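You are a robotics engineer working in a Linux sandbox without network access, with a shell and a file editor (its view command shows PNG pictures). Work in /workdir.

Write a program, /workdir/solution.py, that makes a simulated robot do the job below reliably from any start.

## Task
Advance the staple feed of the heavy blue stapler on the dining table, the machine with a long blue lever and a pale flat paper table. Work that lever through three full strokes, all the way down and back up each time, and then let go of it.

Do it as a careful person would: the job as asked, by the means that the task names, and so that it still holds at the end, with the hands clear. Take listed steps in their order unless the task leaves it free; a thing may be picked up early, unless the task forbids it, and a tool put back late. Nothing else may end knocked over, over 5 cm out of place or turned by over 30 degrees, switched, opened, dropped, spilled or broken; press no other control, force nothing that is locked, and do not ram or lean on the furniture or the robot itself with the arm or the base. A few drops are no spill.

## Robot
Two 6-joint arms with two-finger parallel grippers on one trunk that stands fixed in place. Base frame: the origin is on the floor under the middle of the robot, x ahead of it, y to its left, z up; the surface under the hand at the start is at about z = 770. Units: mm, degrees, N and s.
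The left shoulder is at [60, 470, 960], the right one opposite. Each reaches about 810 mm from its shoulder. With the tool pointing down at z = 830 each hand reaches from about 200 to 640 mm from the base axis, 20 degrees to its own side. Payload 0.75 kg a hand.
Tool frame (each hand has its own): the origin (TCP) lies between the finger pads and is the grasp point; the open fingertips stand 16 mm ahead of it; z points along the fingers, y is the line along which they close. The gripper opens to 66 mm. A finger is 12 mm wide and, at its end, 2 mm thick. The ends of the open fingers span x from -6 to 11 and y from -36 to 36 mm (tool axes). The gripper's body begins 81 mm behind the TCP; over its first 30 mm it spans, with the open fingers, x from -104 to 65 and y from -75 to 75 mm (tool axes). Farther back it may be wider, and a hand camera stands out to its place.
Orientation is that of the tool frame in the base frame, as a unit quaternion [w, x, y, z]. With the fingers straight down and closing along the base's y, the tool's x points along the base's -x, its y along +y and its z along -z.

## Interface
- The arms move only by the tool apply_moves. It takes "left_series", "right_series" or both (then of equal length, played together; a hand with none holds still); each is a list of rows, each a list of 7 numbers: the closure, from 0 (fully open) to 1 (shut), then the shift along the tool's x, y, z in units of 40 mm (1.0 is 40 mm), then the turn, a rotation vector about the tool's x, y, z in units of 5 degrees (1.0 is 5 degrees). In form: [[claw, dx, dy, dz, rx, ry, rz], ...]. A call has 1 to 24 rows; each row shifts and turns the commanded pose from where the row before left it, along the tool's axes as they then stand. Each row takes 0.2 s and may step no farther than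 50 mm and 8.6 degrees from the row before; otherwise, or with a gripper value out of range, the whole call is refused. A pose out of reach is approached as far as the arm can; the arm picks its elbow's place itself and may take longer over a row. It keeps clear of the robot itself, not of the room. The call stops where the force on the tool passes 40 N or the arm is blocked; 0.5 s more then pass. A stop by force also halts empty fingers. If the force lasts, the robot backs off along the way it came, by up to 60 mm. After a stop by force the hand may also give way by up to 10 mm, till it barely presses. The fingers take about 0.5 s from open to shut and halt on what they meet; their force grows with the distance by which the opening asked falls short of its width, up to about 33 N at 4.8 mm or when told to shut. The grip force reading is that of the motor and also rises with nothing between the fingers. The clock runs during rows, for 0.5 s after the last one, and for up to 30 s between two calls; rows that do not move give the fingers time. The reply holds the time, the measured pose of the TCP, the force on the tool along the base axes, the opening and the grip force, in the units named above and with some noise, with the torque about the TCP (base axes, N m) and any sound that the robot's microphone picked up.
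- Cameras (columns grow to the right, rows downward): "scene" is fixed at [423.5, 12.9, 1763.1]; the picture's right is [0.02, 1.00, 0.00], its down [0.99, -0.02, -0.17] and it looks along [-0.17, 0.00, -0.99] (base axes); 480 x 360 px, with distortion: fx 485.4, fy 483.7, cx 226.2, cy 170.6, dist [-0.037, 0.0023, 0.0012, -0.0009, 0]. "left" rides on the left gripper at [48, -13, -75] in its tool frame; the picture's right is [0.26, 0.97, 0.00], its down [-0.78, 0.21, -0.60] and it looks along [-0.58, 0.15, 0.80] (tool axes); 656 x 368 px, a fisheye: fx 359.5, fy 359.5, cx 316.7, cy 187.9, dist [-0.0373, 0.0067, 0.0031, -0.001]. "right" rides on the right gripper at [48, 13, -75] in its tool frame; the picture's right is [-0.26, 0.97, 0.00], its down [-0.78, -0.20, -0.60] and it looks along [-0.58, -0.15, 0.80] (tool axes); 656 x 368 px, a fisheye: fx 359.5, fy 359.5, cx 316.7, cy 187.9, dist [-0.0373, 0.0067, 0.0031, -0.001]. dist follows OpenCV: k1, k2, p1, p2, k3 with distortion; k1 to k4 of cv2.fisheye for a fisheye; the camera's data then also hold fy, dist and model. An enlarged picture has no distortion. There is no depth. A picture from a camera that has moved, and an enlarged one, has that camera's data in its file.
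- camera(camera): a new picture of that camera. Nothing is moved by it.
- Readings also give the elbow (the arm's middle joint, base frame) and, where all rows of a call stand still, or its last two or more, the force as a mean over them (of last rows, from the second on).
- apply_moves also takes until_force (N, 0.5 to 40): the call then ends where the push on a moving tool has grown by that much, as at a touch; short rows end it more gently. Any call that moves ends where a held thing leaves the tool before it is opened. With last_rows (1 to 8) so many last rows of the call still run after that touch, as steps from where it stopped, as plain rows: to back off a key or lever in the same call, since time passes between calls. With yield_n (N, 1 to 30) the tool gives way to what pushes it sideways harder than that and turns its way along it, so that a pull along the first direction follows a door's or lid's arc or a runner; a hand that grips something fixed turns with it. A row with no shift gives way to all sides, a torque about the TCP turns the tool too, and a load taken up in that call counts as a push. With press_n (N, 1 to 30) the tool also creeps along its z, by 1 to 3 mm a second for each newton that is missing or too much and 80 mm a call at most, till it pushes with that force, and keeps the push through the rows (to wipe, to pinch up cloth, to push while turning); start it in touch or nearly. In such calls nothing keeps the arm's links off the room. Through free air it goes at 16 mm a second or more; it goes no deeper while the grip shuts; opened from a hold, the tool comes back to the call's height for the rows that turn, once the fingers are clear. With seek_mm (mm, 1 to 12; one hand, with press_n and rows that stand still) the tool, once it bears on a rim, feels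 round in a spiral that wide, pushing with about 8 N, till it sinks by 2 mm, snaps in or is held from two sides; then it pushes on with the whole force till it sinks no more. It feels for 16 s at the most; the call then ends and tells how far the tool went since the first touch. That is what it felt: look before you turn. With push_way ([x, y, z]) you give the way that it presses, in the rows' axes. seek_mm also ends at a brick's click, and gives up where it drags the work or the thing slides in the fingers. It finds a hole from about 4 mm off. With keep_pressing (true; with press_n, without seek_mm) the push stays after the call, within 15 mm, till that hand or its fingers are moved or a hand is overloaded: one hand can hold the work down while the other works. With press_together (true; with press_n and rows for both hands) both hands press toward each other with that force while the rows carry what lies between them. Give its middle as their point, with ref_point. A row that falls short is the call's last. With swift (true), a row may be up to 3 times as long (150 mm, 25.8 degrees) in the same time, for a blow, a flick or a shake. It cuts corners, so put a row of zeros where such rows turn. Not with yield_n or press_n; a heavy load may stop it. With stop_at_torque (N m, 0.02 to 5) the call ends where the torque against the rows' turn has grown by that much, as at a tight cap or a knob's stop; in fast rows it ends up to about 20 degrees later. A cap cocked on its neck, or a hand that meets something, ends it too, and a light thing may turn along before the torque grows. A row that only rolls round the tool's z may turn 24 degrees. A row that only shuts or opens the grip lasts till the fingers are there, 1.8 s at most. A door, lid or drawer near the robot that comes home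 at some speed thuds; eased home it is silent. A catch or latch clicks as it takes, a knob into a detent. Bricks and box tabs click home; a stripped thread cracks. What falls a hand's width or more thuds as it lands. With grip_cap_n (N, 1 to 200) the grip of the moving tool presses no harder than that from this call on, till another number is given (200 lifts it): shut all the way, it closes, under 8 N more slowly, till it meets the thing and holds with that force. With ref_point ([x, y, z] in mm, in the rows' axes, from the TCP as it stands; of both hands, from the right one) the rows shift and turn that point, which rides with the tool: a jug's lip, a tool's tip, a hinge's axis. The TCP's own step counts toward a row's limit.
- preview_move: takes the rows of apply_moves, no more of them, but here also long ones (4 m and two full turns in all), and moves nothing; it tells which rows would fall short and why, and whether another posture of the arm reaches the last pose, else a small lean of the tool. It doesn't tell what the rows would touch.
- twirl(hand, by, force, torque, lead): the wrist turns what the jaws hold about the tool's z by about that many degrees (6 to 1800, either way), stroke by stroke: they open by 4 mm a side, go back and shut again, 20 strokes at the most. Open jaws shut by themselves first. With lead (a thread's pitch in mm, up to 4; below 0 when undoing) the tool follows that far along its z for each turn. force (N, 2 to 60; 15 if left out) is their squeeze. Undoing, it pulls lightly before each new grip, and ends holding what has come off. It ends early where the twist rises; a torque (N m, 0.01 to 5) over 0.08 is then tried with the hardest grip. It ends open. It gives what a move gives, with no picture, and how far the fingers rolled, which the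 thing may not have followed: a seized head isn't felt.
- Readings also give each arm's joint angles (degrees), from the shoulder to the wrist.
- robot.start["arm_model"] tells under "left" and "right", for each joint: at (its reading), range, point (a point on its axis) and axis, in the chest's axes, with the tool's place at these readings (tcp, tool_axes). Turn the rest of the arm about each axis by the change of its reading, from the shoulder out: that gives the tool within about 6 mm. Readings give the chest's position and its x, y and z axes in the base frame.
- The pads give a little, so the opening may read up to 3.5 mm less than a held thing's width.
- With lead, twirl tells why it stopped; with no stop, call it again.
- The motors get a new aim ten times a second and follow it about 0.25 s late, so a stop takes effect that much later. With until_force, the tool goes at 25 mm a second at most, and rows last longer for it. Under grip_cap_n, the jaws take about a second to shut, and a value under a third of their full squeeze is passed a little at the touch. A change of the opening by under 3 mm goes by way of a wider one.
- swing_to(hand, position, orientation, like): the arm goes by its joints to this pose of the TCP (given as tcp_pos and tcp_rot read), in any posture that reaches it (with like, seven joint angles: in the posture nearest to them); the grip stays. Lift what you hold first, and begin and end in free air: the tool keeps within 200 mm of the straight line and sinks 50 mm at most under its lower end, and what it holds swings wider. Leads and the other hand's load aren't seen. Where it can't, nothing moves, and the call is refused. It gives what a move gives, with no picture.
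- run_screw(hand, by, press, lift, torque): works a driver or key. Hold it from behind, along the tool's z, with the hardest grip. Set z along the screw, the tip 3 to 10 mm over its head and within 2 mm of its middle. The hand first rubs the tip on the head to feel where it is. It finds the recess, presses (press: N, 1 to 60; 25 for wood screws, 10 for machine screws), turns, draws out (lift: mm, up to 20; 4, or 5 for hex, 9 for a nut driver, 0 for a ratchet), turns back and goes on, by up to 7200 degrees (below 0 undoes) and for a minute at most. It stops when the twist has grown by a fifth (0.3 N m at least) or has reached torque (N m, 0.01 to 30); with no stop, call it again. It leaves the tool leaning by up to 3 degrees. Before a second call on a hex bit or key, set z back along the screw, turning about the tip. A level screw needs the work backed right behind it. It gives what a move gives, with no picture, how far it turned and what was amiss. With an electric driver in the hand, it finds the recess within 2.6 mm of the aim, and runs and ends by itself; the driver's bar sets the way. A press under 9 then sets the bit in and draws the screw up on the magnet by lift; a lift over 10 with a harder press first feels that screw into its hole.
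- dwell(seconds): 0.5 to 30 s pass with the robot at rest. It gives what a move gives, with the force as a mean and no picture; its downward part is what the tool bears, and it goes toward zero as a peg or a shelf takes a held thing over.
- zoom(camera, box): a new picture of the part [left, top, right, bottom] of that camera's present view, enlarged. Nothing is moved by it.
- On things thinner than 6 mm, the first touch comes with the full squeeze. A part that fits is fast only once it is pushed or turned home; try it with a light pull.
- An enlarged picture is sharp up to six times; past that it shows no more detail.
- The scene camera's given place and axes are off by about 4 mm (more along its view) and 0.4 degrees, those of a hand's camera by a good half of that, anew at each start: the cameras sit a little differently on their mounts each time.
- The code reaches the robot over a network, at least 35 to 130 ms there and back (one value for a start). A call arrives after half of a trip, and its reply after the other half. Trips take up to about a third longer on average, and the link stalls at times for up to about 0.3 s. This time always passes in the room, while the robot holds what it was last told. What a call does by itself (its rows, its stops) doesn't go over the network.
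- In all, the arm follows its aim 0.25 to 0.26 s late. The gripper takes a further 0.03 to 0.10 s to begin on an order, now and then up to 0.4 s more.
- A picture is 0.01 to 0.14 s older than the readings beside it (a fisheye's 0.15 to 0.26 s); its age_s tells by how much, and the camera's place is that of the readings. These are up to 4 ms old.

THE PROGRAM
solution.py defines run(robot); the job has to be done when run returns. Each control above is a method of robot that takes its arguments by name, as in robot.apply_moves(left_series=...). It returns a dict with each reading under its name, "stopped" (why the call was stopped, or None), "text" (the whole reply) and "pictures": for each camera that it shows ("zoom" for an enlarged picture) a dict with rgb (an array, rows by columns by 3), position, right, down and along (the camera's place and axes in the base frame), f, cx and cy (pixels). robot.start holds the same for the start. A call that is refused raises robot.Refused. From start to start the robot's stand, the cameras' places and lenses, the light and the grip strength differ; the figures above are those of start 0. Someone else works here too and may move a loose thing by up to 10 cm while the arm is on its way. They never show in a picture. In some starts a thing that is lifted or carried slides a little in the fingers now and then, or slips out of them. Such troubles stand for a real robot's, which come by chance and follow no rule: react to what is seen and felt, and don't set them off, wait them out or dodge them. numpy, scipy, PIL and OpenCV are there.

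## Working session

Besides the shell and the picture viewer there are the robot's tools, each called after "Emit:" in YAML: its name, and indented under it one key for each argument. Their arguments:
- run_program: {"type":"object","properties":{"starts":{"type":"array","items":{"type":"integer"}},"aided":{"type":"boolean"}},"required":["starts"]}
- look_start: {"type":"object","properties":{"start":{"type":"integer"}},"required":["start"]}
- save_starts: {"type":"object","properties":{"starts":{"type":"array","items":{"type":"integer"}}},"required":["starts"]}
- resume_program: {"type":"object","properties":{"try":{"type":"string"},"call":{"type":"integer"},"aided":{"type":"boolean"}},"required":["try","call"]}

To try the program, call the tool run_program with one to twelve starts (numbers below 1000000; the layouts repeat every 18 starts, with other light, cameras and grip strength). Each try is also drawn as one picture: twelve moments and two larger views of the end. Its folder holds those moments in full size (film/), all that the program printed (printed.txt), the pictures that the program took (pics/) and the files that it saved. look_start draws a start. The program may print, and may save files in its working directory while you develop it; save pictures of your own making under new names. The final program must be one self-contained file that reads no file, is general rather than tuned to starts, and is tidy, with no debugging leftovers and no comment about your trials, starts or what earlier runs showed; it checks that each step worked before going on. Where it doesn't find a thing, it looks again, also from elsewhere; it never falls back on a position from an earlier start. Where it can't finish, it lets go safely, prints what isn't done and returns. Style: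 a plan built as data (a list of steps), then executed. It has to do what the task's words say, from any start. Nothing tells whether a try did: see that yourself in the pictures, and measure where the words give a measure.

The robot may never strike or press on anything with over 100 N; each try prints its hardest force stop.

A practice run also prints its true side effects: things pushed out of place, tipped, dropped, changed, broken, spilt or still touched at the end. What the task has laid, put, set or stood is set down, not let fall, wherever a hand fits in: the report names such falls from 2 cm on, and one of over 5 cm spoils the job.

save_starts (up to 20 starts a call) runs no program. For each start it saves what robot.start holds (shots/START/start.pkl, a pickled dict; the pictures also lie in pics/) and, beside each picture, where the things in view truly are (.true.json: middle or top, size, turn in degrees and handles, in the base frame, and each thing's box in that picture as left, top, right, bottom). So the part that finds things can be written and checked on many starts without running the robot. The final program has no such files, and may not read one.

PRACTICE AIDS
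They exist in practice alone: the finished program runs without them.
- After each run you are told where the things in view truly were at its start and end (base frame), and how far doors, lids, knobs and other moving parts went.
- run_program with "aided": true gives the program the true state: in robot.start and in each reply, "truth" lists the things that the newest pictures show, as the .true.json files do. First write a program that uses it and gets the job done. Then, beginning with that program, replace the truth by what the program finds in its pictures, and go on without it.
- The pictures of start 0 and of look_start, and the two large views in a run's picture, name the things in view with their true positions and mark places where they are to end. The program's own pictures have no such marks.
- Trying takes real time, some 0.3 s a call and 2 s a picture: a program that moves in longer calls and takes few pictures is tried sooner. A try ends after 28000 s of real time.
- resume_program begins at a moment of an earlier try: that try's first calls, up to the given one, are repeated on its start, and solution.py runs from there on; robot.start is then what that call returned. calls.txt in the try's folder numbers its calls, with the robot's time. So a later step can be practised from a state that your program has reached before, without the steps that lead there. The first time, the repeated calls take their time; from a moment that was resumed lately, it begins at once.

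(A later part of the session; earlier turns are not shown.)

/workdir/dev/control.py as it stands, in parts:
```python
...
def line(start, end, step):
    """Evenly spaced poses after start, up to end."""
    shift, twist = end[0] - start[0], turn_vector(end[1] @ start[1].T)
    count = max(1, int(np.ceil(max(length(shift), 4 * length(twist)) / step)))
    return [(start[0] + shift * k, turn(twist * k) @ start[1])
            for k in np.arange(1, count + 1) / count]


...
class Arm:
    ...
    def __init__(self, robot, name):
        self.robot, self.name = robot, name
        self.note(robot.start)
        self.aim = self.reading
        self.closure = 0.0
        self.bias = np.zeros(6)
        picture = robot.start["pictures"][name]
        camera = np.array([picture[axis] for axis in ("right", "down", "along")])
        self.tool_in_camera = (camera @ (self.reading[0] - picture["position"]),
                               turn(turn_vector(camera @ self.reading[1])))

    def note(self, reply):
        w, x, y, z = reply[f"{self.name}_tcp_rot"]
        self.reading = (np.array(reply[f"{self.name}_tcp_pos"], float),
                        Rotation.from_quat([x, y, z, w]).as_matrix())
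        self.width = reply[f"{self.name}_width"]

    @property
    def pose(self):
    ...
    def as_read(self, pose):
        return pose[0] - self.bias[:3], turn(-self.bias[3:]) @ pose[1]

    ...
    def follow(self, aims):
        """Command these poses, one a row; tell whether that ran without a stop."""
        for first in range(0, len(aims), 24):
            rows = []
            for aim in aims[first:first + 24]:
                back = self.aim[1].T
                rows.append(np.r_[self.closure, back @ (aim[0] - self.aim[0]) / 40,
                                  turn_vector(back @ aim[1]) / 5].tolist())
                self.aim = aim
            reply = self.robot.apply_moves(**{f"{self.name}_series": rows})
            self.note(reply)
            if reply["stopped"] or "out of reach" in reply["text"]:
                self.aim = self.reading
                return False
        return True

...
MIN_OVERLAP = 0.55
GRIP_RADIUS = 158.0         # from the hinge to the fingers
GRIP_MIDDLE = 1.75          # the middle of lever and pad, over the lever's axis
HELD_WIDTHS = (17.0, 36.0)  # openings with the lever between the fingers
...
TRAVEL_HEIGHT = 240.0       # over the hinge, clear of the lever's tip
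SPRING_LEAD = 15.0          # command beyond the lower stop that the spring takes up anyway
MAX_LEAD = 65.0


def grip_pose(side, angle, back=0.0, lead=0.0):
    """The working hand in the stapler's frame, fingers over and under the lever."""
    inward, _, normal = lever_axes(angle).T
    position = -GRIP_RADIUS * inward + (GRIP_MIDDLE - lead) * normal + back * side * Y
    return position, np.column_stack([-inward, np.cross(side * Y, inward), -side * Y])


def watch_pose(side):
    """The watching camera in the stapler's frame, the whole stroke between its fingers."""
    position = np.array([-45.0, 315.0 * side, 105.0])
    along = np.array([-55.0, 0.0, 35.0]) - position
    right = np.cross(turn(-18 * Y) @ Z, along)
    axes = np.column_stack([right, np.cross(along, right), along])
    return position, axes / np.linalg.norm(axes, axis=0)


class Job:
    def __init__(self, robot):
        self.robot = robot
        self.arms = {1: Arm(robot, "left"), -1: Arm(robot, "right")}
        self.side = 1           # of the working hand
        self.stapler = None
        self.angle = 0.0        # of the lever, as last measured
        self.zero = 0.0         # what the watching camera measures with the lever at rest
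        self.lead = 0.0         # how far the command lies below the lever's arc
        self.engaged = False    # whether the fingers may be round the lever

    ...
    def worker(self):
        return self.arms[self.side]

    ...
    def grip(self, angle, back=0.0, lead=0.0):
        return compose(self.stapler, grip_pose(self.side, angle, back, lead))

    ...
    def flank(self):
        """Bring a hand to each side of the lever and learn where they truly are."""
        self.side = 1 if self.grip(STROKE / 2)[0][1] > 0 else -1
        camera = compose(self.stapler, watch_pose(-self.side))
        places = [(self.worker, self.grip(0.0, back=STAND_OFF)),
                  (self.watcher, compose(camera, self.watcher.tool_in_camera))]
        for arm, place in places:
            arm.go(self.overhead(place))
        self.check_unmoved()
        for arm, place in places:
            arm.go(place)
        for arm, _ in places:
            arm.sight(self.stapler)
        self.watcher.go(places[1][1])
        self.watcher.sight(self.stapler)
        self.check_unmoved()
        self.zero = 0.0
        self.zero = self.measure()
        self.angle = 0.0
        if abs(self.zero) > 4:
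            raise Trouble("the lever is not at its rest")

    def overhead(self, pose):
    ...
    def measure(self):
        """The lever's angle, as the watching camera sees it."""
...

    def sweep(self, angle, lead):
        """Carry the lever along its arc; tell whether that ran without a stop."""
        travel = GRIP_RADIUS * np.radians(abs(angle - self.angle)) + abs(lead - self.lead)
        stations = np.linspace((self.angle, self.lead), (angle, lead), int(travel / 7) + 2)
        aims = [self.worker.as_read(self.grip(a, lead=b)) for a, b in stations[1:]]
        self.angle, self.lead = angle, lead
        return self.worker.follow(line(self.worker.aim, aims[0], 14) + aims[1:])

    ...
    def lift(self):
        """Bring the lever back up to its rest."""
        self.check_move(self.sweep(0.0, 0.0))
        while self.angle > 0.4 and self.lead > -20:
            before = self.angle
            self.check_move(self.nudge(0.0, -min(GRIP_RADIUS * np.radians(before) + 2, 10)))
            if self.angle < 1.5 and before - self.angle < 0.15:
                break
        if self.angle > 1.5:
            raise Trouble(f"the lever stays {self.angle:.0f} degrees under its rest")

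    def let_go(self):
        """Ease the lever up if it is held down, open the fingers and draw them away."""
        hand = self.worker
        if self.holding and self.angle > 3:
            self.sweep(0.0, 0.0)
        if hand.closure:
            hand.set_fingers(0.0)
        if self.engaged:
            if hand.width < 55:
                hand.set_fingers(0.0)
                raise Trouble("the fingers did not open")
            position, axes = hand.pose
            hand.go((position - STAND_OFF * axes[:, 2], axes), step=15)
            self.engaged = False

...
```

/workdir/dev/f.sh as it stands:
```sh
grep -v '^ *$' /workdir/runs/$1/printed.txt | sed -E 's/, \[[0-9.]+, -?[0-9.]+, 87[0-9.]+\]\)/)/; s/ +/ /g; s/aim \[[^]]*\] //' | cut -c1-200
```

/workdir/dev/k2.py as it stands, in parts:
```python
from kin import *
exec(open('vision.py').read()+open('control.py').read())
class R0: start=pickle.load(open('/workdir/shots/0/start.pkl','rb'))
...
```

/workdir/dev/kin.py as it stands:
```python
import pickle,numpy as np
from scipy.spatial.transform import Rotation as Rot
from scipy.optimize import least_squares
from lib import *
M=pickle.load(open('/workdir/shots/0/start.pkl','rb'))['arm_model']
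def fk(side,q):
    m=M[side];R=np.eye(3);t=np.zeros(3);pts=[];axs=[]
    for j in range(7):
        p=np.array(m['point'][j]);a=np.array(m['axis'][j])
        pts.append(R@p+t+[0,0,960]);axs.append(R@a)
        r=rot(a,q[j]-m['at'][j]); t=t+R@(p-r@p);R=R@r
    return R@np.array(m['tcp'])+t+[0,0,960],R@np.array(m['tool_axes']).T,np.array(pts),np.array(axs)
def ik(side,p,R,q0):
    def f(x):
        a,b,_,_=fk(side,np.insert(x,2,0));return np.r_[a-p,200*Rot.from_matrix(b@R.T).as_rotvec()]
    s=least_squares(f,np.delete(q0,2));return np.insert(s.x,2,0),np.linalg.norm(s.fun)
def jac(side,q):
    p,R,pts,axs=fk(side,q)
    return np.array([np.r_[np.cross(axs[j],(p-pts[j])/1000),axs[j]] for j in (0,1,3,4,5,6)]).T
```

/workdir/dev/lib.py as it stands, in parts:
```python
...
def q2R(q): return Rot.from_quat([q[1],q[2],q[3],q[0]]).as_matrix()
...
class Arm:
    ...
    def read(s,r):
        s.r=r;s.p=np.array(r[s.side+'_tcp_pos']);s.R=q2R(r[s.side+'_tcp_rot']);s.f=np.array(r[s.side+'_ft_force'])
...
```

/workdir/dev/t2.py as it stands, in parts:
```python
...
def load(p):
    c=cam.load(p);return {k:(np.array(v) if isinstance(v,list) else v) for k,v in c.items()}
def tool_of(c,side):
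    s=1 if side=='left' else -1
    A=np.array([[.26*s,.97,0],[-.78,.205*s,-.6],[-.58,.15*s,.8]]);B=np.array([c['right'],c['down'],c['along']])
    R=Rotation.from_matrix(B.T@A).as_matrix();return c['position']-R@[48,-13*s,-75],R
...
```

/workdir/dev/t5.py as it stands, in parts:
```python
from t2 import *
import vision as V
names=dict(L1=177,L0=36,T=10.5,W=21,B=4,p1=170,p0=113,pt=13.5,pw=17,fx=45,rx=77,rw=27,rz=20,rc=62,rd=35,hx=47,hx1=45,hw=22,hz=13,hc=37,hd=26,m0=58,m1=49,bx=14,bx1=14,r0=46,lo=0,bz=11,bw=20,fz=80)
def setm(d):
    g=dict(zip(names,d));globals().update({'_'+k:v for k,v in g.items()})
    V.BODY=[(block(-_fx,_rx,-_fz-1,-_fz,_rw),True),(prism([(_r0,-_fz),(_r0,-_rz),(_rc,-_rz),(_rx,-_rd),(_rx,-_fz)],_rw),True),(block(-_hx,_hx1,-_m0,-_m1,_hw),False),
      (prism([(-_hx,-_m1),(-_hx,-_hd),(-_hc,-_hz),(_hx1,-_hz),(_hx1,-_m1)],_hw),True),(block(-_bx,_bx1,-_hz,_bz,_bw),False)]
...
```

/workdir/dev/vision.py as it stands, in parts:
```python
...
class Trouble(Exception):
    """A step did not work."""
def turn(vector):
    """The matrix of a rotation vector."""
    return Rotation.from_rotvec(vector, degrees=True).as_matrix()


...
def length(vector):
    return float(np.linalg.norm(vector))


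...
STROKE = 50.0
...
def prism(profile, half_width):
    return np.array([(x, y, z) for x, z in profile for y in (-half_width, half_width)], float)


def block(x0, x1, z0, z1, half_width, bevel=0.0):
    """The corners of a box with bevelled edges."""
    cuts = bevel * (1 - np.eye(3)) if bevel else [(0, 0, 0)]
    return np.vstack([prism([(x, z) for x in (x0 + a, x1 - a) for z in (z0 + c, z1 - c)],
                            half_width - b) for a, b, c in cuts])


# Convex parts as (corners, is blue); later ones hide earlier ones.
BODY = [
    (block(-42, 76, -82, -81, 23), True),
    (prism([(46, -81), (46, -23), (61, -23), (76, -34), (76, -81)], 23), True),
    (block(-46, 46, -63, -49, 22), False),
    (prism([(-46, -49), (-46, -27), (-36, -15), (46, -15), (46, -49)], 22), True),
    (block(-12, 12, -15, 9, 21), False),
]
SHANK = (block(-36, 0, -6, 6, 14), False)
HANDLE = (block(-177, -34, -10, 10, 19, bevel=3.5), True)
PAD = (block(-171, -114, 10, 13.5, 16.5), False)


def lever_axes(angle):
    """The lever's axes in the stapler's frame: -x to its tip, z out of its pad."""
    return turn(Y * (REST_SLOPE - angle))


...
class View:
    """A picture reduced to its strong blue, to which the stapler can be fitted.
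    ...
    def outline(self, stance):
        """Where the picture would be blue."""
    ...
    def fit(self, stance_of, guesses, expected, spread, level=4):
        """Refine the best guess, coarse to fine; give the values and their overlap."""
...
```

```bash
cd /workdir/dev; find ../runs/011_start2 -name 'log.pkl'; cat > k3.py <<'EOF'
import kin,glob
from kin import *
np.set_printoptions(precision=2)
am,log=pickle.load(open(glob.glob('../runs/011_start2/**/log.pkl',recursive=True)[0],'rb'));kin.M.update(am)
D=[];T=[]
for side,aim,r in log:
    q=np.array(r[side+'_joint angles']);p,R,_,_=fk(side,q)
    dp=aim[0]-r[side+'_tcp_pos'];dR=aim[1]@q2R(r[side+'_tcp_rot']).T
    qc,e=ik(side,p+dp,dR@R,q);J=jac(side,q);tau=J.T@np.r_[r[side+'_ft_force'],r[side+'_torque']]
    D.append(np.delete(q-qc,2));T.append(tau);print(D[-1],tau)
EOF
python3 k3.py
```

```text
../runs/011_start2/log.pkl
[-0.43  0.44 -0.94  0.15  0.61  1.15] [-3.66 -0.27 -2.69  1.3  -1.47  0.12]
[-0.45  0.36 -1.06  0.14  0.48  1.22] [-2.27 -0.98 -3.28  1.45 -1.52  0.15]
[-0.54  0.3  -1.31  0.03  0.43  1.5 ] [-3.14 -0.71 -3.83  1.82 -1.73  0.13]
[-0.46 -0.01 -1.16  0.53  0.17  1.64] [-2.55 -2.44 -4.48  1.97 -1.09  0.27]
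[-0.53 -0.76 -1.15  0.6  -0.54  3.37] [-2.1  -3.42 -4.59  2.26 -0.3   0.64]
[-0.52 -1.   -1.05  0.92 -0.22  2.95] [-1.47 -4.3  -5.46  2.29 -0.26  0.58]
[-0.49 -1.38 -0.96  1.17 -0.08  3.23] [-2.59 -5.55 -5.23  2.52  0.55  0.79]
[-0.59 -1.72 -1.24  0.8   0.34  3.67] [-2.71 -7.28 -4.6   2.24  1.64  0.8 ]
[-0.55 -2.02 -0.98  0.7   0.8   3.33] [-2.46 -8.43 -4.42  1.98  2.45  0.77]
[-0.47 -2.6  -0.55  0.37  0.89  3.29] [ -1.04 -10.47  -2.5    0.7    4.19   0.62]
[-0.43 -2.06 -0.61  0.58  1.24  4.29] [ 0.08 -9.08 -1.75  0.6   4.34  1.06]
[-0.35 -1.91 -0.59  0.75  1.06  4.71] [ 0.1  -7.76 -1.52  0.6   3.82  1.17]
[-0.47 -1.46 -0.86  0.58  1.72  2.94] [-2.58 -6.45 -2.88  1.56  3.04  0.74]
[-0.64 -1.33 -1.16  1.5   1.29  3.36] [-3.32 -4.82 -5.7   2.85  1.26  0.83]
[-0.71 -2.07 -1.1   1.28  0.86  3.87] [-2.82 -8.29 -6.08  2.8   2.4   1.  ]
[-0.73 -2.48 -1.02  1.24  0.66  3.39] [-3.19 -9.37 -5.34  2.45  2.57  0.75]
[-0.78 -2.75 -1.01  1.23  0.78  2.79] [ -1.44 -11.21  -5.06   1.83   3.49   0.61]
[-0.75 -2.67 -1.01  1.49  0.88  5.71] [ -0.77 -10.97  -4.27   1.81   4.23   1.3 ]
[-1.12 -2.09 -1.84  1.67  0.8   5.4 ] [-5.28 -8.87 -7.62  4.03  1.72  1.27]
[-0.6  -1.87 -0.97  1.99  1.08  1.35] [-1.78 -7.46 -4.39  1.89  2.92  0.42]
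[-0.35 -2.05 -0.65  1.56  0.4   1.17] [-0.09 -8.36 -4.57  1.41  2.25  0.28]
[-0.19 -0.48 -0.9   1.6   0.68  0.6 ] [ 0.07 -3.42 -3.46  1.42  0.68  0.23]
[-0.15  0.11 -0.81  1.48  0.69  0.29] [ 0.21 -1.51 -2.22  0.92  0.06  0.14]
[-0.09  0.25 -0.58  1.42  0.4   0.01] [-0.35 -1.07 -1.21  0.7   0.34  0.08]
[-0.04  0.09 -0.28  0.9  -0.01  0.08] [ 0.97 -1.96 -0.65  0.05  1.16 -0.02]
[ 0.05 -0.17  0.21  0.56 -0.19 -0.43] [ 2.48 -1.89  1.06 -0.67  2.01 -0.02]
```

```bash
cd /workdir/dev; python3 - <<'EOF'
s=open('vision.py').read()
a=s.index('BODY = [');b=s.index('def lever_axes')
s=s[:a]+'''BODY = [
    (block(-39, 78.5, -82.5, -81.5, 23), True),
    (prism([(46, -82), (46, -24.5), (62.5, -24.5), (78.5, -35), (78.5, -82)], 23), True),
    (block(-43, 48.5, -68, -50, 21.5), False),
    (prism([(-43, -50), (-43, -30), (-32.5, -16), (48.5, -16), (48.5, -50)], 21.5), True),
    (block(-13, 13.5, -16, 7, 21.5), False),
]
SHANK = (block(-33, 0, -5, 7, 14), False)
HANDLE = (block(-174.5, -30.5, -7.5, 12.3, 19, bevel=4), True)
PAD = (block(-167.5, -112, 12.3, 16, 16.5), False)


'''+s[b:]
open('vision.py','w').write(s)
EOF
cat > t6.py <<'EOF'
from t2 import *
import glob,re
def series(run,side,P):
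    P=np.array(P,float);fs=[f[:-4] for f in sorted(glob.glob(f'/workdir/runs/{run}/pics/*{side}.png'))][3:]
    tr=[float(m) for m in re.findall(r'fit 3 .*?\((-?[\d.]+),',open(f'/workdir/runs/{run}/printed.txt').read())]
    for k,(n,a) in enumerate(list(zip(fs,tr))[:6]):
        c=load(n);T=tool_of(c,side);v=View(c,T)
        def st(x,ang=0,d=np.zeros(3)):
            Q=turn(x[3:6]).T;return (T[0]+Q@(P+d-T[0]-x[:3]),Q),ang
        if k==0:
            x=np.zeros(6)
            for _ in range(2):x,ov=v.fit(st,[x+np.r_[a*c['right']+b*c['down'],0,0,0] for a in range(-45,46,15) for b in range(-45,46,15)],x,[12]*3+[3]*3)
            print(run,x,ov)
        y,ov=v.fit(lambda y:st(x,y[0],y[1]*X+y[2]*Z),[(g,0,0) for g in range(-5,60,5)],np.zeros(3),(1000,3,3),level=3)
        print('  ',a,round(y[0],2),y[1:],round(ov,2))
series('010_start7','right',[526,20,871]);series('010_start2','left',[526,-30,871])
EOF
python3 t6.py
```

```text
010_start7 [-15.   -0.4  -0.1  -2.3  -3.2   2.4] 0.8529838919639587
   -0.0 0.14 [ 0.3 -0.1] 0.85
   44.3 43.57 [ 0.4 -0.8] 0.86
   46.1 45.3 [ 0.6 -1. ] 0.86
   48.3 47.43 [ 0.5 -1.1] 0.86
   50.0 49.16 [ 0.8 -1.1] 0.86
   46.2 45.37 [ 0.8 -0.9] 0.86
010_start2 [-2.   4.6  7.6 -1.   2.3  0.9] 0.8253918886184692
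   -0.0 -0.05 [0.  0.1] 0.83
   43.8 42.74 [ 0.6 -0.2] 0.85
   46.1 45.19 [ 1.  -0.1] 0.85
   48.6 47.78 [ 1.1 -0.1] 0.85
   46.1 45.12 [0.7 0. ] 0.85
   -0.0 -0.26 [ 0.1 -2. ] 0.83
```

```bash
cd /workdir/dev; python3 - <<'EOF'
s=open('t6.py').read()
s=s.replace("        print('  ',a,round(y[0],2),y[1:],round(ov,2))","""        import vision as V
        B=V.BODY;V.BODY=[]
        z,_=v.fit(lambda y:st(x,y[0],y[1]*X+y[2]*Z),[y],np.zeros(3),(1000,30,30),level=1);V.BODY=B
        print('  ',a,round(y[0],2),y[1:],round(ov,2),'lever only',round(z[0],2),z[1:])
        if k in(0,3): O.append((np.dstack([v.blue,v.blue,v.outline(st(x,a))])*255)[:,150:510])""").replace("def series","O=[]\ndef series")
s+="cv2.imwrite('/workdir/pics/c.png',np.hstack(O))\n"
open('t7.py','w').write(s)
EOF
python3 t7.py
```

```text
010_start7 [-15.   -0.4  -0.1  -2.3  -3.2   2.4] 0.8529838919639587
   -0.0 0.14 [ 0.3 -0.1] 0.85 lever only 0.14 [ 0.3 -0.1]
   44.3 43.57 [ 0.4 -0.8] 0.86 lever only 44.0 [0.5 0.1]
   46.1 45.3 [ 0.6 -1. ] 0.86 lever only 45.79 [ 1. -0.]
   48.3 47.43 [ 0.5 -1.1] 0.86 lever only 47.87 [ 0.5 -0.1]
   50.0 49.16 [ 0.8 -1.1] 0.86 lever only 49.54 [ 0.4 -0.3]
   46.2 45.37 [ 0.8 -0.9] 0.86 lever only 45.78 [ 0.8 -0.1]
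010_start2 [-2.   4.6  7.6 -1.   2.3  0.9] 0.8253918886184692
   -0.0 -0.05 [0.  0.1] 0.83 lever only -1.2 [-2.6 -0. ]
   43.8 42.74 [ 0.6 -0.2] 0.85 lever only 43.37 [0.6 1. ]
   46.1 45.19 [ 1.  -0.1] 0.85 lever only 45.57 [0.4 1. ]
   48.6 47.78 [ 1.1 -0.1] 0.85 lever only 48.35 [0.8 1.2]
   46.1 45.12 [0.7 0. ] 0.85 lever only 45.97 [0.7 1.7]
   -0.0 -0.26 [ 0.1 -2. ] 0.83 lever only -1.34 [-2.2 -2.4][ WARN:0@7.082] global loadsave.cpp:1063 imwrite_ Unsupported depth image for selected encoder is fallbacked to CV_8U.
```

View /workdir/pics/c.png

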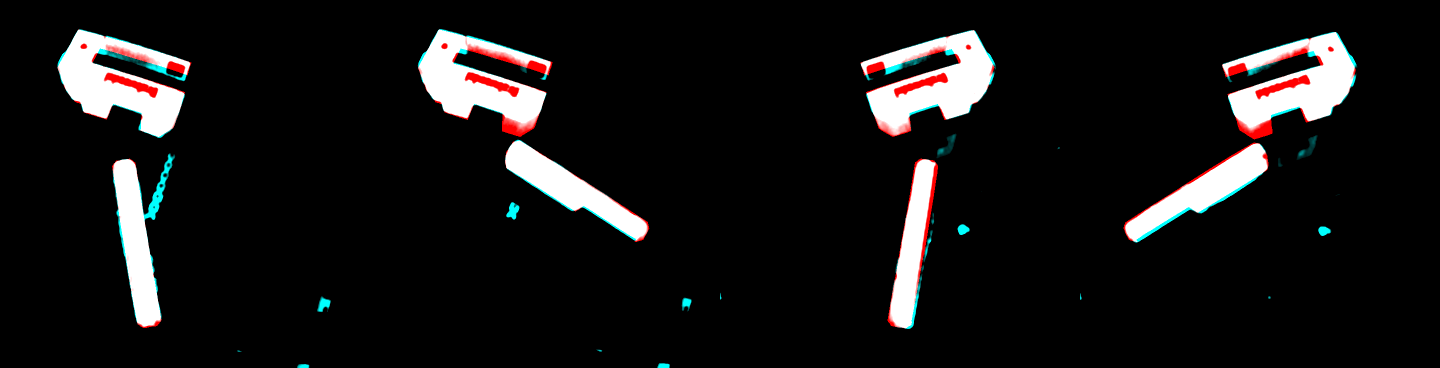

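```bash
cd /workdir/dev; python3 - <<'EOF'
s=open('control.py').read()
s=s.replace('''        self.width = reply[f"{self.name}_width"]
''','''        self.width = reply[f"{self.name}_width"]
        self.force = np.array(reply[f"{self.name}_ft_force"], float)
''')
s=s.replace('''        self.closure = 0.0
''','''        self.closure = 0.0
        self.thuds = 0
''',1)
s=s.replace('''            self.note(reply)
            if reply''','''            self.note(reply)
            self.thuds += "thud" in reply["text"]
            if reply''')
s=s.replace("GRIP_MIDDLE = 1.75 ","GRIP_MIDDLE = 4.0  ").replace("GRIP_RADIUS = 158.0","GRIP_RADIUS = 155.0").replace("SPRING_LEAD = 15.0","SPRING_LEAD = 20.0")
s=s.replace("MAX_LEAD = 65.0\n","MAX_LEAD = 70.0\nFIRM_PUSH = 32.0            # N, as read\n")
a=s.index('def grip_pose');b=s.index('def watch_pose')
s=s[:a]+'''def grip_pose(side, angle, back=0.0, lead=0.0):
    """The working hand in the stapler's frame, fingers over and under the lever.

    A lead puts the command beyond the lever.  Under load the soft arm also yields
    toward the hinge and at the wrist, so the lead has shares that make up for that.
    """
    inward, _, normal = lever_axes(angle).T
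    position = (-(GRIP_RADIUS + 0.2 * lead) * inward + (GRIP_MIDDLE - lead) * normal
                + back * side * Y)
    axes = np.column_stack([-inward, np.cross(side * Y, inward), -side * Y])
    return position, turn(lead * (0.13 * side * inward - 0.25 * Y)) @ axes


'''+s[b:]
s=s.replace('''        self.engaged = False    # whether''','''        self.give = np.zeros(3)  # how far the command has given way to sideways force
        self.engaged = False    # whether''')
s=s.replace('''        self.zero = self.measure()
        self.angle = 0.0
        if abs(self.zero) > 4:
            raise Trouble("the lever is not at its rest")
''','''        self.zero, self.angle = self.measure(), 0.0
''')
s=s.replace('''        self.lead = 0.0
        if not self.holding''','''        self.lead, self.give = 0.0, np.zeros(3)
        if not self.holding''')
a=s.index('    def sweep');b=s.index('    def let_go')
s=s[:a]+'''    def carry(self, start, end, lead):
        """Carry the lever between two angles; tell whether that ran without a stop."""
        hand = self.worker
        travel = GRIP_RADIUS * np.radians(abs(end - start)) + abs(lead - self.lead)
        aims = []
        for a, b in np.linspace((start, self.lead), (end, lead), int(travel / 7) + 3)[1:]:
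            position, axes = self.grip(a, lead=b)
            aims.append(hand.as_read((position + self.give * a / STROKE, axes)))
        self.lead = lead
        return hand.follow(line(hand.aim, aims[0], 10) + aims[1:])

    def give_way(self, angle):
        """Yield to the force across the lever's path, which does no work."""
        normal = self.stapler[1] @ lever_axes(angle)[:, 2]
        sideways = self.worker.force - (self.worker.force @ normal) * normal
        self.give = np.clip(self.give + 0.12 * sideways, -8, 8)

    def press(self):
        """Push the lever down until it is at the end of its stroke and goes no farther."""
        hand = self.worker
        thuds, struck = hand.thuds, False
        deepest, lead_there = 0.0, 0.0
        ran = self.carry(0.0, STROKE, SPRING_LEAD)
        for _ in range(14):
            if not self.holding:
                break
            if self.measure() > deepest + 0.25:
                deepest, lead_there = self.angle, self.lead
            struck = hand.thuds > thuds and deepest > STROKE - 10
            force = length(hand.force)
            stalled = self.lead - lead_there > 7 or force > FIRM_PUSH or not ran
            if (stalled and deepest > STROKE - 2) or self.lead > MAX_LEAD:
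                break
            if not ran:
                self.lead = SPRING_LEAD
            self.give_way(STROKE)
            missing = GRIP_RADIUS * np.radians(STROKE - self.angle)
            more = np.clip(min(1.5 * missing, FIRM_PUSH - force), 4, 10)
            ran = self.carry(STROKE, STROKE, self.lead + more)
        if deepest <= STROKE - 2 and not struck:
            raise Trouble(f"the lever went down by only {deepest:.0f} degrees"
                          if self.holding else "the lever slipped out of the fingers")

    def lift(self):
        """Bring the lever back up to its rest."""
        ran = self.holding and self.carry(self.angle, 0.0, 0.0)
        while self.measure() > 0.4 and ran and self.holding and self.lead > -12:
            ran = self.carry(0.0, 0.0, self.lead - 4)
        if not self.holding:
            raise Trouble("the lever slipped out of the fingers")
        if self.angle > 1.5:
            raise Trouble(f"the lever stays {self.angle:.0f} degrees under its rest")

'''+s[b:]
s=s.replace("            self.sweep(0.0, 0.0)","            self.carry(self.angle, 0.0, 0.0)")
open('control.py','w').write(s)
EOF
cat vision.py control.py debug.py > ../solution.py
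```

```text
(no output)
```

Emit:
run_program:
  starts: [7,2,0,9,15,37]
  aided: true

```text
start 7: the program ran to its end; ended at 119 s after 87 calls; force stops 0; side effects: none; picture: runs/012_start7/film.png
truly, at the start (base frame, mm): heavy stapler lever middle [483.0, 20.0, 959.0], turned to -0.0 degrees (shut 0.0, open 50.0); bill booklet middle [390.0, 25.0, 791.0], turned -90.0 degrees; heavy stapler middle [428.0, 20.0, 826.0], turned -90.0 degrees; heavy stapler staple magazine middle [573.0, 20.0, 827.0], slid to 0.0 (shut 0.0, open 85.0)
truly, at the end (base frame, mm): heavy stapler lever middle [483.0, 20.0, 959.0], turned to -0.0 degrees (shut 0.0, open 50.0); heavy stapler staple magazine middle [573.0, 20.0, 827.0], slid to 0.0 (shut 0.0, open 85.0); bill booklet middle [592.0, -190.0, 771.0], turned 178.0 degrees; heavy stapler middle [427.0, 20.0, 826.0], turned -90.0 degrees; bill booklet middle [390.0, 25.0, 791.0], turned -90.0 degrees; small envelope middle [575.0, -395.0, 772.0], turned -92.0 degrees
truly, parts that move: heavy stapler lever turns from 0 (shut) to 50 (open) degrees: -0 at the start, -0 to 50 on the way, -0 at the end; heavy stapler staple magazine slides from 0 (shut) to 85 (open) mm: 0 at the start, 0 to 0 on the way, 0 at the end; two-hole punch lever turns from 0 (shut) to 46 (open) degrees: -0 at the start, -0 to -0 on the way, -0 at the end; heavy stapler plunger slides from -1 (shut) to 14 (open) mm: 12.9 at the start, -0 to 14 on the way, -0 at the end

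start 2: the program ran to its end; ended at 128 s after 88 calls; force stops 0; side effects: none; picture: runs/012_start2/film.png
truly, at the start (base frame, mm): heavy stapler lever middle [483.0, -30.0, 959.0], turned to -0.0 degrees (shut 0.0, open 50.0); bill booklet middle [390.0, -25.0, 791.0], turned -90.0 degrees; heavy stapler middle [427.0, -30.0, 826.0], turned -90.0 degrees; heavy stapler staple magazine middle [573.0, -30.0, 827.0], slid to 0.0 (shut 0.0, open 85.0)
truly, at the end (base frame, mm): heavy stapler lever middle [483.0, -30.0, 959.0], turned to -0.0 degrees (shut 0.0, open 50.0); heavy stapler staple magazine middle [573.0, -30.0, 827.0], slid to 0.0 (shut 0.0, open 85.0); heavy stapler middle [427.0, -30.0, 826.0], turned -90.0 degrees; bill booklet middle [390.0, -25.0, 791.0], turned -90.0 degrees; bill booklet middle [592.0, -240.0, 771.0], turned 178.0 degrees; small envelope middle [575.0, -445.0, 772.0], turned -92.0 degrees
truly, parts that move: heavy stapler lever turns from 0 (shut) to 50 (open) degrees: -0 at the start, -0 to 50 on the way, -0 at the end; heavy stapler staple magazine slides from 0 (shut) to 85 (open) mm: 0 at the start, 0 to 0 on the way, 0 at the end; heavy stapler plunger slides from -1 (shut) to 14 (open) mm: 13 at the start, 0 to 14 on the way, -0 at the end

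start 0: the program ran to its end; ended at 130 s after 92 calls; force stops 0; side effects: none; picture: runs/012_start0/film.png
truly, at the start (base frame, mm): heavy stapler lever middle [433.0, 20.0, 959.0], turned to -0.0 degrees (shut 0.0, open 50.0); bill booklet middle [340.0, 25.0, 791.0], turned -90.0 degrees; heavy stapler middle [378.0, 20.0, 826.0], turned -90.0 degrees; heavy stapler staple magazine middle [523.0, 20.0, 827.0], slid to 0.0 (shut 0.0, open 85.0)
truly, at the end (base frame, mm): heavy stapler lever middle [433.0, 20.0, 959.0], turned to -0.0 degrees (shut 0.0, open 50.0); heavy stapler staple magazine middle [522.0, 20.0, 827.0], slid to 0.0 (shut 0.0, open 85.0); heavy stapler middle [377.0, 20.0, 826.0], turned -90.0 degrees; bill booklet middle [542.0, -190.0, 771.0], turned 178.0 degrees; bill booklet middle [340.0, 25.0, 791.0], turned -90.0 degrees; small envelope middle [525.0, -395.0, 772.0], turned -92.0 degrees
truly, parts that move: heavy stapler lever turns from 0 (shut) to 50 (open) degrees: -0 at the start, -0 to 50 on the way, -0 at the end; heavy stapler staple magazine slides from 0 (shut) to 85 (open) mm: 0 at the start, 0 to 0 on the way, 0 at the end; heavy stapler plunger slides from -1 (shut) to 14 (open) mm: 13.1 at the start, 0 to 14 on the way, -0 at the end

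start 9: the program ran to its end; ended at 140 s after 98 calls; force stops 0; side effects: none; picture: runs/012_start9/film.png
truly, at the start (base frame, mm): heavy stapler lever middle [433.0, 20.0, 959.0], turned to -0.0 degrees (shut 0.0, open 50.0); bill booklet middle [340.0, 25.0, 791.0], turned -90.0 degrees; heavy stapler middle [378.0, 20.0, 826.0], turned -90.0 degrees; heavy stapler staple magazine middle [523.0, 20.0, 827.0], slid to 0.0 (shut 0.0, open 85.0)
truly, at the end (base frame, mm): heavy stapler lever middle [433.0, 20.0, 959.0], turned to -0.0 degrees (shut 0.0, open 50.0); heavy stapler staple magazine middle [523.0, 20.0, 827.0], slid to 0.0 (shut 0.0, open 85.0); bill booklet middle [542.0, -190.0, 771.0], turned 178.0 degrees; heavy stapler middle [377.0, 20.0, 826.0], turned -90.0 degrees; bill booklet middle [340.0, 25.0, 791.0], turned -90.0 degrees; small envelope middle [525.0, -395.0, 772.0], turned -92.0 degrees
truly, parts that move: heavy stapler lever turns from 0 (shut) to 50 (open) degrees: -0 at the start, -0 to 50 on the way, -0 at the end; heavy stapler staple magazine slides from 0 (shut) to 85 (open) mm: 0 at the start, 0 to 0 on the way, 0 at the end; two-hole punch lever turns from 0 (shut) to 46 (open) degrees: -0 at the start, -0 to -0 on the way, -0 at the end; heavy stapler plunger slides from -1 (shut) to 14 (open) mm: 13.1 at the start, 0.1 to 14 on the way, 0.1 at the end

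start 15: the program ran to its end; ended at 127 s after 91 calls; force stops 0; side effects: none; picture: runs/012_start15/film.png
truly, at the start (base frame, mm): heavy stapler lever middle [483.0, -30.0, 959.0], turned to -0.0 degrees (shut 0.0, open 50.0); bill booklet middle [390.0, -25.0, 791.0], turned -90.0 degrees; heavy stapler middle [427.0, -30.0, 826.0], turned -90.0 degrees; heavy stapler staple magazine middle [573.0, -30.0, 827.0], slid to 0.0 (shut 0.0, open 85.0)
truly, at the end (base frame, mm): heavy stapler lever middle [483.0, -30.0, 959.0], turned to -0.0 degrees (shut 0.0, open 50.0); heavy stapler staple magazine middle [573.0, -30.0, 827.0], slid to 0.0 (shut 0.0, open 85.0); heavy stapler middle [427.0, -30.0, 826.0], turned -90.0 degrees; bill booklet middle [390.0, -25.0, 791.0], turned -90.0 degrees; bill booklet middle [592.0, -240.0, 771.0], turned 178.0 degrees; small envelope middle [575.0, -445.0, 772.0], turned -92.0 degrees
truly, parts that move: heavy stapler lever turns from 0 (shut) to 50 (open) degrees: -0 at the start, -0 to 50 on the way, -0 at the end; heavy stapler staple magazine slides from 0 (shut) to 85 (open) mm: 0 at the start, 0 to 0 on the way, 0 at the end; heavy stapler plunger slides from -1 (shut) to 14 (open) mm: 12.6 at the start, -0 to 14 on the way, -0 at the end

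start 37: the program ran to its end; ended at 132 s after 88 calls; force stops 0; side effects: none; picture: runs/012_start37/film.png
truly, at the start (base frame, mm): heavy stapler lever middle [483.0, 20.0, 959.0], turned to -0.0 degrees (shut 0.0, open 50.0); bill booklet middle [390.0, 25.0, 791.0], turned -90.0 degrees; heavy stapler middle [428.0, 20.0, 826.0], turned -90.0 degrees; heavy stapler staple magazine middle [573.0, 20.0, 827.0], slid to 0.0 (shut 0.0, open 85.0)
truly, at the end (base frame, mm): heavy stapler lever middle [483.0, 20.0, 959.0], turned to -0.0 degrees (shut 0.0, open 50.0); heavy stapler staple magazine middle [573.0, 20.0, 827.0], slid to 0.0 (shut 0.0, open 85.0); bill booklet middle [592.0, -190.0, 771.0], turned 178.0 degrees; heavy stapler middle [427.0, 20.0, 826.0], turned -90.0 degrees; bill booklet middle [390.0, 25.0, 791.0], turned -90.0 degrees; small envelope middle [575.0, -395.0, 772.0], turned -92.0 degrees
truly, parts that move: heavy stapler lever turns from 0 (shut) to 50 (open) degrees: -0 at the start, -0 to 50 on the way, -0 at the end; heavy stapler staple magazine slides from 0 (shut) to 85 (open) mm: 0 at the start, 0 to 0 on the way, 0 at the end; two-hole punch lever turns from 0 (shut) to 46 (open) degrees: -0 at the start, -0 to -0 on the way, -0 at the end; heavy stapler plunger slides from -1 (shut) to 14 (open) mm: 13.1 at the start, 0 to 14 on the way, -0 at the end
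```

```bash
cd /workdir/dev; cat > sum.py <<'EOF'
import sys,re,glob
for d in sorted(glob.glob(f'/workdir/runs/{sys.argv[1]}_*')):
    t=open(d+'/printed.txt').read();out=[];seq=[];fm=0;th=0;ov={3:1,4:1,6:1};b=[];free=0;held=False
    for l in t.split('\n'):
        if m:=re.search(r'\|f\| ([\d.]+)',l): fm=max(fm,float(m[1]))
        if 'thud' in l: th+=1
        if m:=re.search(r'fit (\d) \[(.*?)\] ([\d.]+) \(?([-\d.]*)',l):
            k=int(m[1])
            if k!=4 or float(m[3])>.5: ov[k]=min(ov[k],float(m[3]))
            if k==3: seq.append(m[4] or m[2].split(',')[0])
        if l and l[0]!=' ':
            if m:=re.match(r'stroke . (\w+): done .*at ([-\d.]+)',l): out.append(f"{'v' if m[1]=='down' else '^'}{','.join(seq)}[m{m[2]} F{fm:.0f}{'T'*th}]")
            elif 'done' not in l or 'NOT' in l: out.append('<<'+l[:90]+'>>')
            else: free=max(free,fm)
            seq=[];fm=0;th=0
        elif '!!' in l and 'thud' not in l: out.append('<'+l[6:110]+'>')
    print(d.split('/')[-1],ov,'freeF',free,'\n  ',' '.join(out).replace('-0.0','0'))
EOF
python3 sum.py 012; bash f.sh 012_start9 | sed -n '/take hold/,/stroke 1 up/p' | grep mv
```

```text
012_start0 {3: 0.815, 4: 0.767, 6: 0.818} freeF 17.4 
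   v46.9,49.0,50.0,50.0,50.0,50.0[m49.7 F26T] ^0.0[m0.1 F18] v47.1,49.3,50.0,50.0,50.0[m49.5 F26T] ^0[m0.1 F17] v47.0,49.1,50.0,50.0,50.0[m49.7 F25T] ^0[m0.1 F18]
012_start15 {3: 0.819, 4: 0.714, 6: 0.814} freeF 19.0 
   v44.9,46.2,48.5,50.0,50.0,50.0[m49.4 F27T] ^0[m-0.1 F24] v45.9,47.7,50.0,50.0,50.0[m49.5 F25] ^0[m-0.1 F25] v45.6,47.9,50.0,50.0,50.0[m49.2 F25T] ^0[m-0.2 F26]
012_start2 {3: 0.809, 4: 0.792, 6: 0.819} freeF 19.3 
   v46.4,48.6,50.0,50.0,50.0[m49.1 F24T] ^0[m-0.2 F16] v46.5,48.3,50.0,50.0,50.0[m49.0 F25T] ^0[m0 F20] v46.7,48.8,50.0,50.0,50.0[m49.0 F26T] ^0[m0.0 F17]
012_start37 {3: 0.793, 4: 0.645, 6: 0.796} freeF 19.9 
   v46.9,48.8,50.0,50.0,50.0[m49.0 F23T] ^0[m0.2 F17] v45.8,48.0,50.0,50.0,50.0[m48.8 F24T] ^0[m-0.1 F25] v46.0,48.2,50.0,50.0,50.0[m48.8 F24T] ^0[m-0.1 F20]
012_start7 {3: 0.845, 4: 0.89, 6: 0.857} freeF 19.2 
   v46.1,47.8,50.0,50.0,50.0[m49.3 F22T] ^0[m0.1 F21] v45.8,47.8,50.0,50.0,50.0[m49.4 F23T] ^0[m0.1 F23] v45.7,48.0,50.0,50.0,50.0[m49.4 F25T] ^0[m-0.1 F28]
012_start9 {3: 0.816, 4: 0.682, 6: 0.825} freeF 17.2 
   v46.9,48.9,50.0,50.0,50.0[m48.9 F28T] ^1.5,0.2[m0.3 F7] v47.1,49.2,50.0,50.0,50.0[m48.8 F29T] ^0.9,0[m0.0 F16] v47.3,49.3,50.0,50.0,50.0[m48.8 F28T] ^0.4,0[m0.0 F19]
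 mv left 49.3 25 err [13.2 1.9 29. ] [-3.4 1.9 1.5] f [ 2.7 10.5 20.7] |f| 23.4 T [0.22, 0.93, -0.25] w 26.2 (46.9)
 mv left 52.2 3 err [15.5 0.8 32.4] [-4.3 1.7 2. ] f [ 2.9 9.9 19.3] |f| 21.9 T [-0.85, 0.8, -0.26] w 26.2 (48.7)
 mv left 54.9 3 err [18.6 -0.3 38. ] [-5. 1.9 2.2] f [ 6.5 10. 22.4] |f| 25.4 T [-0.62, 0.92, -0.52] w 26.2 (50.0)
 mv left 57.4 2 err [20.7 -1.3 42.6] [-5.8 1.4 2.4] f [ 8.6 5.8 26. ] |f| 28.0 T [-0.24, 0.96, -0.38] w 26.9 (50.0)
 mv left 60.0 2 err [22.2 -2. 46.5] [-6.3 1.4 2.6] f [ 8.9 5.7 24.7] |f| 26.9 T [-0.62, 0.91, -0.51] w 27.3 (50.0)
 mv left 68.6 28 err [-2.2 1.6 -0.7] [ 0.3 -0.9 0.4] f [-6.5 2.2 0.8] |f| 6.9 T [0.08, -0.24, -0.64] w 24.8 (1.8)
 mv left 71.1 2 err [-2.6 1.3 -0.5] [ 0.5 -0.6 -0. ] f [-6.1 2.1 1.8] |f| 6.7 T [0.35, -0.27, -0.58] w 24.8 (0.4)
```

View /workdir/runs/012_start9/film.png

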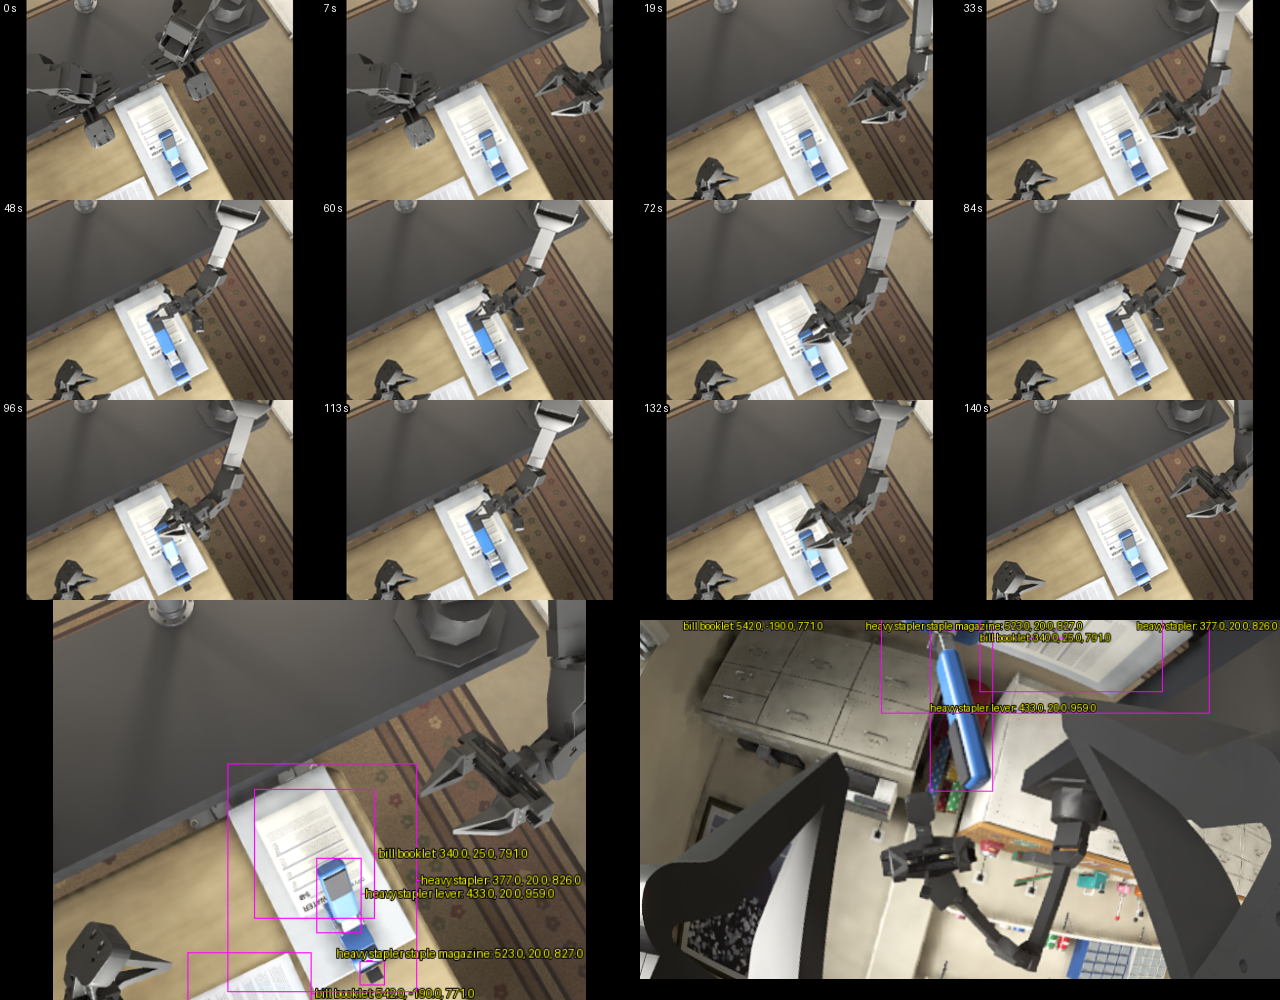

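```bash
cd /workdir/dev; bash f.sh 012_start15 | sed -n '/stroke 1 down/,/stroke 2 up/p'; for s in 7 15 37 0; do echo $s; bash f.sh 012_start$s | grep -B2 -E 'take hold|stroke . up' | grep mv | tail -4; done; for s in 7 15 37 0 2 9; do bash f.sh 012_start$s | grep -B1 -A1 thud | grep -oE '\([0-9.]+\)$' | tr '\n' ' '; echo; done
```

```text
stroke 1 down: done (lever at 49.4 degrees)
 mv right 65.8 29 err [-0.5 -2. 3. ] [ 0.5 0.1 -0.3] f [-19.3 -14.2 4. ] |f| 24.3 T [0.15, -0.01, -0.43] w 24.6 (-0.0)
 fit 3 [-0.08, 0.09, -0.53] 0.826 (-0.0)
stroke 1 up: done (lever at -0.1 degrees)
 mv right 72.5 24 err [10.1 3. 29.2] [ 3.4 1.5 -1. ] f [ 7.2 1.9 18.1] |f| 19.6 T [-0.24, 0.76, 0.08] w 26.2 (45.8)
 fit 3 [45.21, 0.36, -0.68] 0.85 (45.9)
 mv right 75.2 3 err [12.3 2.6 34.2] [ 4.4 1.5 -1.2] f [ 6.7 -0.6 17.3] |f| 18.6 T [0.95, 0.87, 0.25] w 26.6 (47.5)
 fit 3 [47.13, 0.06, -0.32] 0.845 (47.7)
 mv right 78.0 3 err [14.7 2.6 37.4] [ 4.7 0.6 -1.4] f [ 6.1 -5. 18.8] |f| 20.4 T [1.13, 0.71, 0.52] w 26.9 (50.0)
 fit 3 [49.54, 0.18, -0.4] 0.84 (50.0)
 mv right 80.3 2 err [16.2 3.3 41.1] [ 5.3 0.9 -1.7] f [ 7.9 -3.4 22.8] |f| 24.4 T [0.34, 0.78, 0.17] w 26.9 (50.0)
 fit 3 [49.43, 0.08, -0.63] 0.839 (50.0)
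 mv right 82.8 2 err [17.7 3.6 44.8] [ 5.9 1.2 -2. ] f [ 4.5 -5.6 23.7] |f| 24.8 T [0.99, 0.8, 0.52] w 27.2 (50.0)
 fit 3 [49.49, 0.07, -0.63] 0.841 (50.0)
stroke 2 down: done (lever at 49.5 degrees)
 mv right 91.1 28 err [-0.8 -2.3 3.2] [ 0.4 -0.1 0.1] f [-19.8 -14.9 2.8] |f| 24.9 T [0.15, -0.11, -0.5] w 24.6 (-0.0)
 fit 3 [-0.14, -0.03, -0.49] 0.823 (-0.0)
stroke 2 up: done (lever at -0.1 degrees)
7
 mv left 34.2 3 err [-2.2 0.4 1.4] [ 0.4 0. -0.4] f [-10.8 8.3 4. ] |f| 14.2 T [0.66, 0.04, -0.05] w 24.7 (-0.0)
 mv left 58.0 28 err [-4.1 0.4 2.3] [-0.1 0. -0. ] f [-18.2 9.6 4. ] |f| 21.0 T [0.01, 0.1, 0.58] w 24.7 (-0.0)
 mv left 83.2 28 err [-4.2 0.7 2.5] [-0. 0.1 -0.3] f [-18.3 12.8 3.2] |f| 22.6 T [-0.45, 0.01, 0.07] w 24.7 (-0.0)
 mv left 108.5 28 err [-4. 0.9 3.4] [-0.2 -0.2 -0.8] f [-22.4 16.5 4.1] |f| 28.1 T [0.27, 0.12, 0.32] w 24.7 (-0.0)
15
 mv right 39.2 3 err [-0.6 -2. 2.8] [ 0.3 0.2 -0. ] f [-12.8 -9.7 3.2] |f| 16.4 T [0.35, 0.11, -0.14] w 24.6 (-0.0)
 mv right 65.8 29 err [-0.5 -2. 3. ] [ 0.5 0.1 -0.3] f [-19.3 -14.2 4. ] |f| 24.3 T [0.15, -0.01, -0.43] w 24.6 (-0.0)
 mv right 91.1 28 err [-0.8 -2.3 3.2] [ 0.4 -0.1 0.1] f [-19.8 -14.9 2.8] |f| 24.9 T [0.15, -0.11, -0.5] w 24.6 (-0.0)
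 mv right 116.4 28 err [-0.8 -2.5 3.5] [ 0.4 -0.2 0. ] f [-19.6 -16.2 2.9] |f| 25.6 T [0.31, -0.05, -0.28] w 24.6 (-0.0)
37
 mv left 44.7 3 err [-1.9 -2.1 0.5] [ 0. -0.1 -0.2] f [ 0.8 -1.2 2.9] |f| 3.2 T [0.68, 0.0, -0.12] w 24.5 (-0.0)
 mv left 69.1 28 err [-2.9 -0.4 1.8] [-0.3 0.6 0. ] f [-14.3 8. 2.4] |f| 16.6 T [0.04, 0.24, -0.13] w 24.7 (-0.0)
 mv left 95.0 28 err [-3. 0.2 2.1] [-0.1 0.4 -0.5] f [-20.2 14.3 1.9] |f| 24.8 T [0.02, 0.15, 0.15] w 24.7 (-0.0)
 mv left 121.1 28 err [-3.1 1.1 2.2] [-0.1 0.5 -0.2] f [-16.5 11.3 1.7] |f| 20.1 T [-0.14, 0.05, 0.01] w 24.7 (-0.0)
0
 mv left 43.7 3 err [-0.4 0. 2.5] [-0.3 0.1 0. ] f [ 1.8 -3.5 1.8] |f| 4.3 T [-0.1, 0.02, -0.09] w 24.8 (-0.0)
 mv left 69.7 28 err [-1.8 1.8 3. ] [-0.3 0.6 0.1] f [-12.4 11.6 4.2] |f| 17.5 T [-0.02, 0.16, -0.44] w 24.8 (0.2)
 mv left 94.6 28 err [-2. 2.5 3.4] [-0.5 0.3 0.1] f [-12. 10.3 4.9] |f| 16.6 T [0.11, 0.05, -0.65] w 25.0 (0.1)
 mv left 119.8 28 err [-1.8 3.2 3.7] [-0.3 0.5 0.2] f [-13.1 12.4 3.1] |f| 18.3 T [-0.32, 0.01, -0.22] w 25.0 (-0.0)
(46.1) (47.6) (45.8) (47.7) (45.7) (47.8) 
(46.2) (48.2) (45.6) (47.8) 
(46.9) (48.5) (45.8) (47.8) (46.0) (48.0) 
(46.9) (48.9) (47.1) (49.1) (47.0) (48.9) 
(46.4) (48.4) (46.5) (48.1) (46.7) (48.6) 
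(46.9) (48.7) (47.1) (49.1) (47.3) (49.1) 
```

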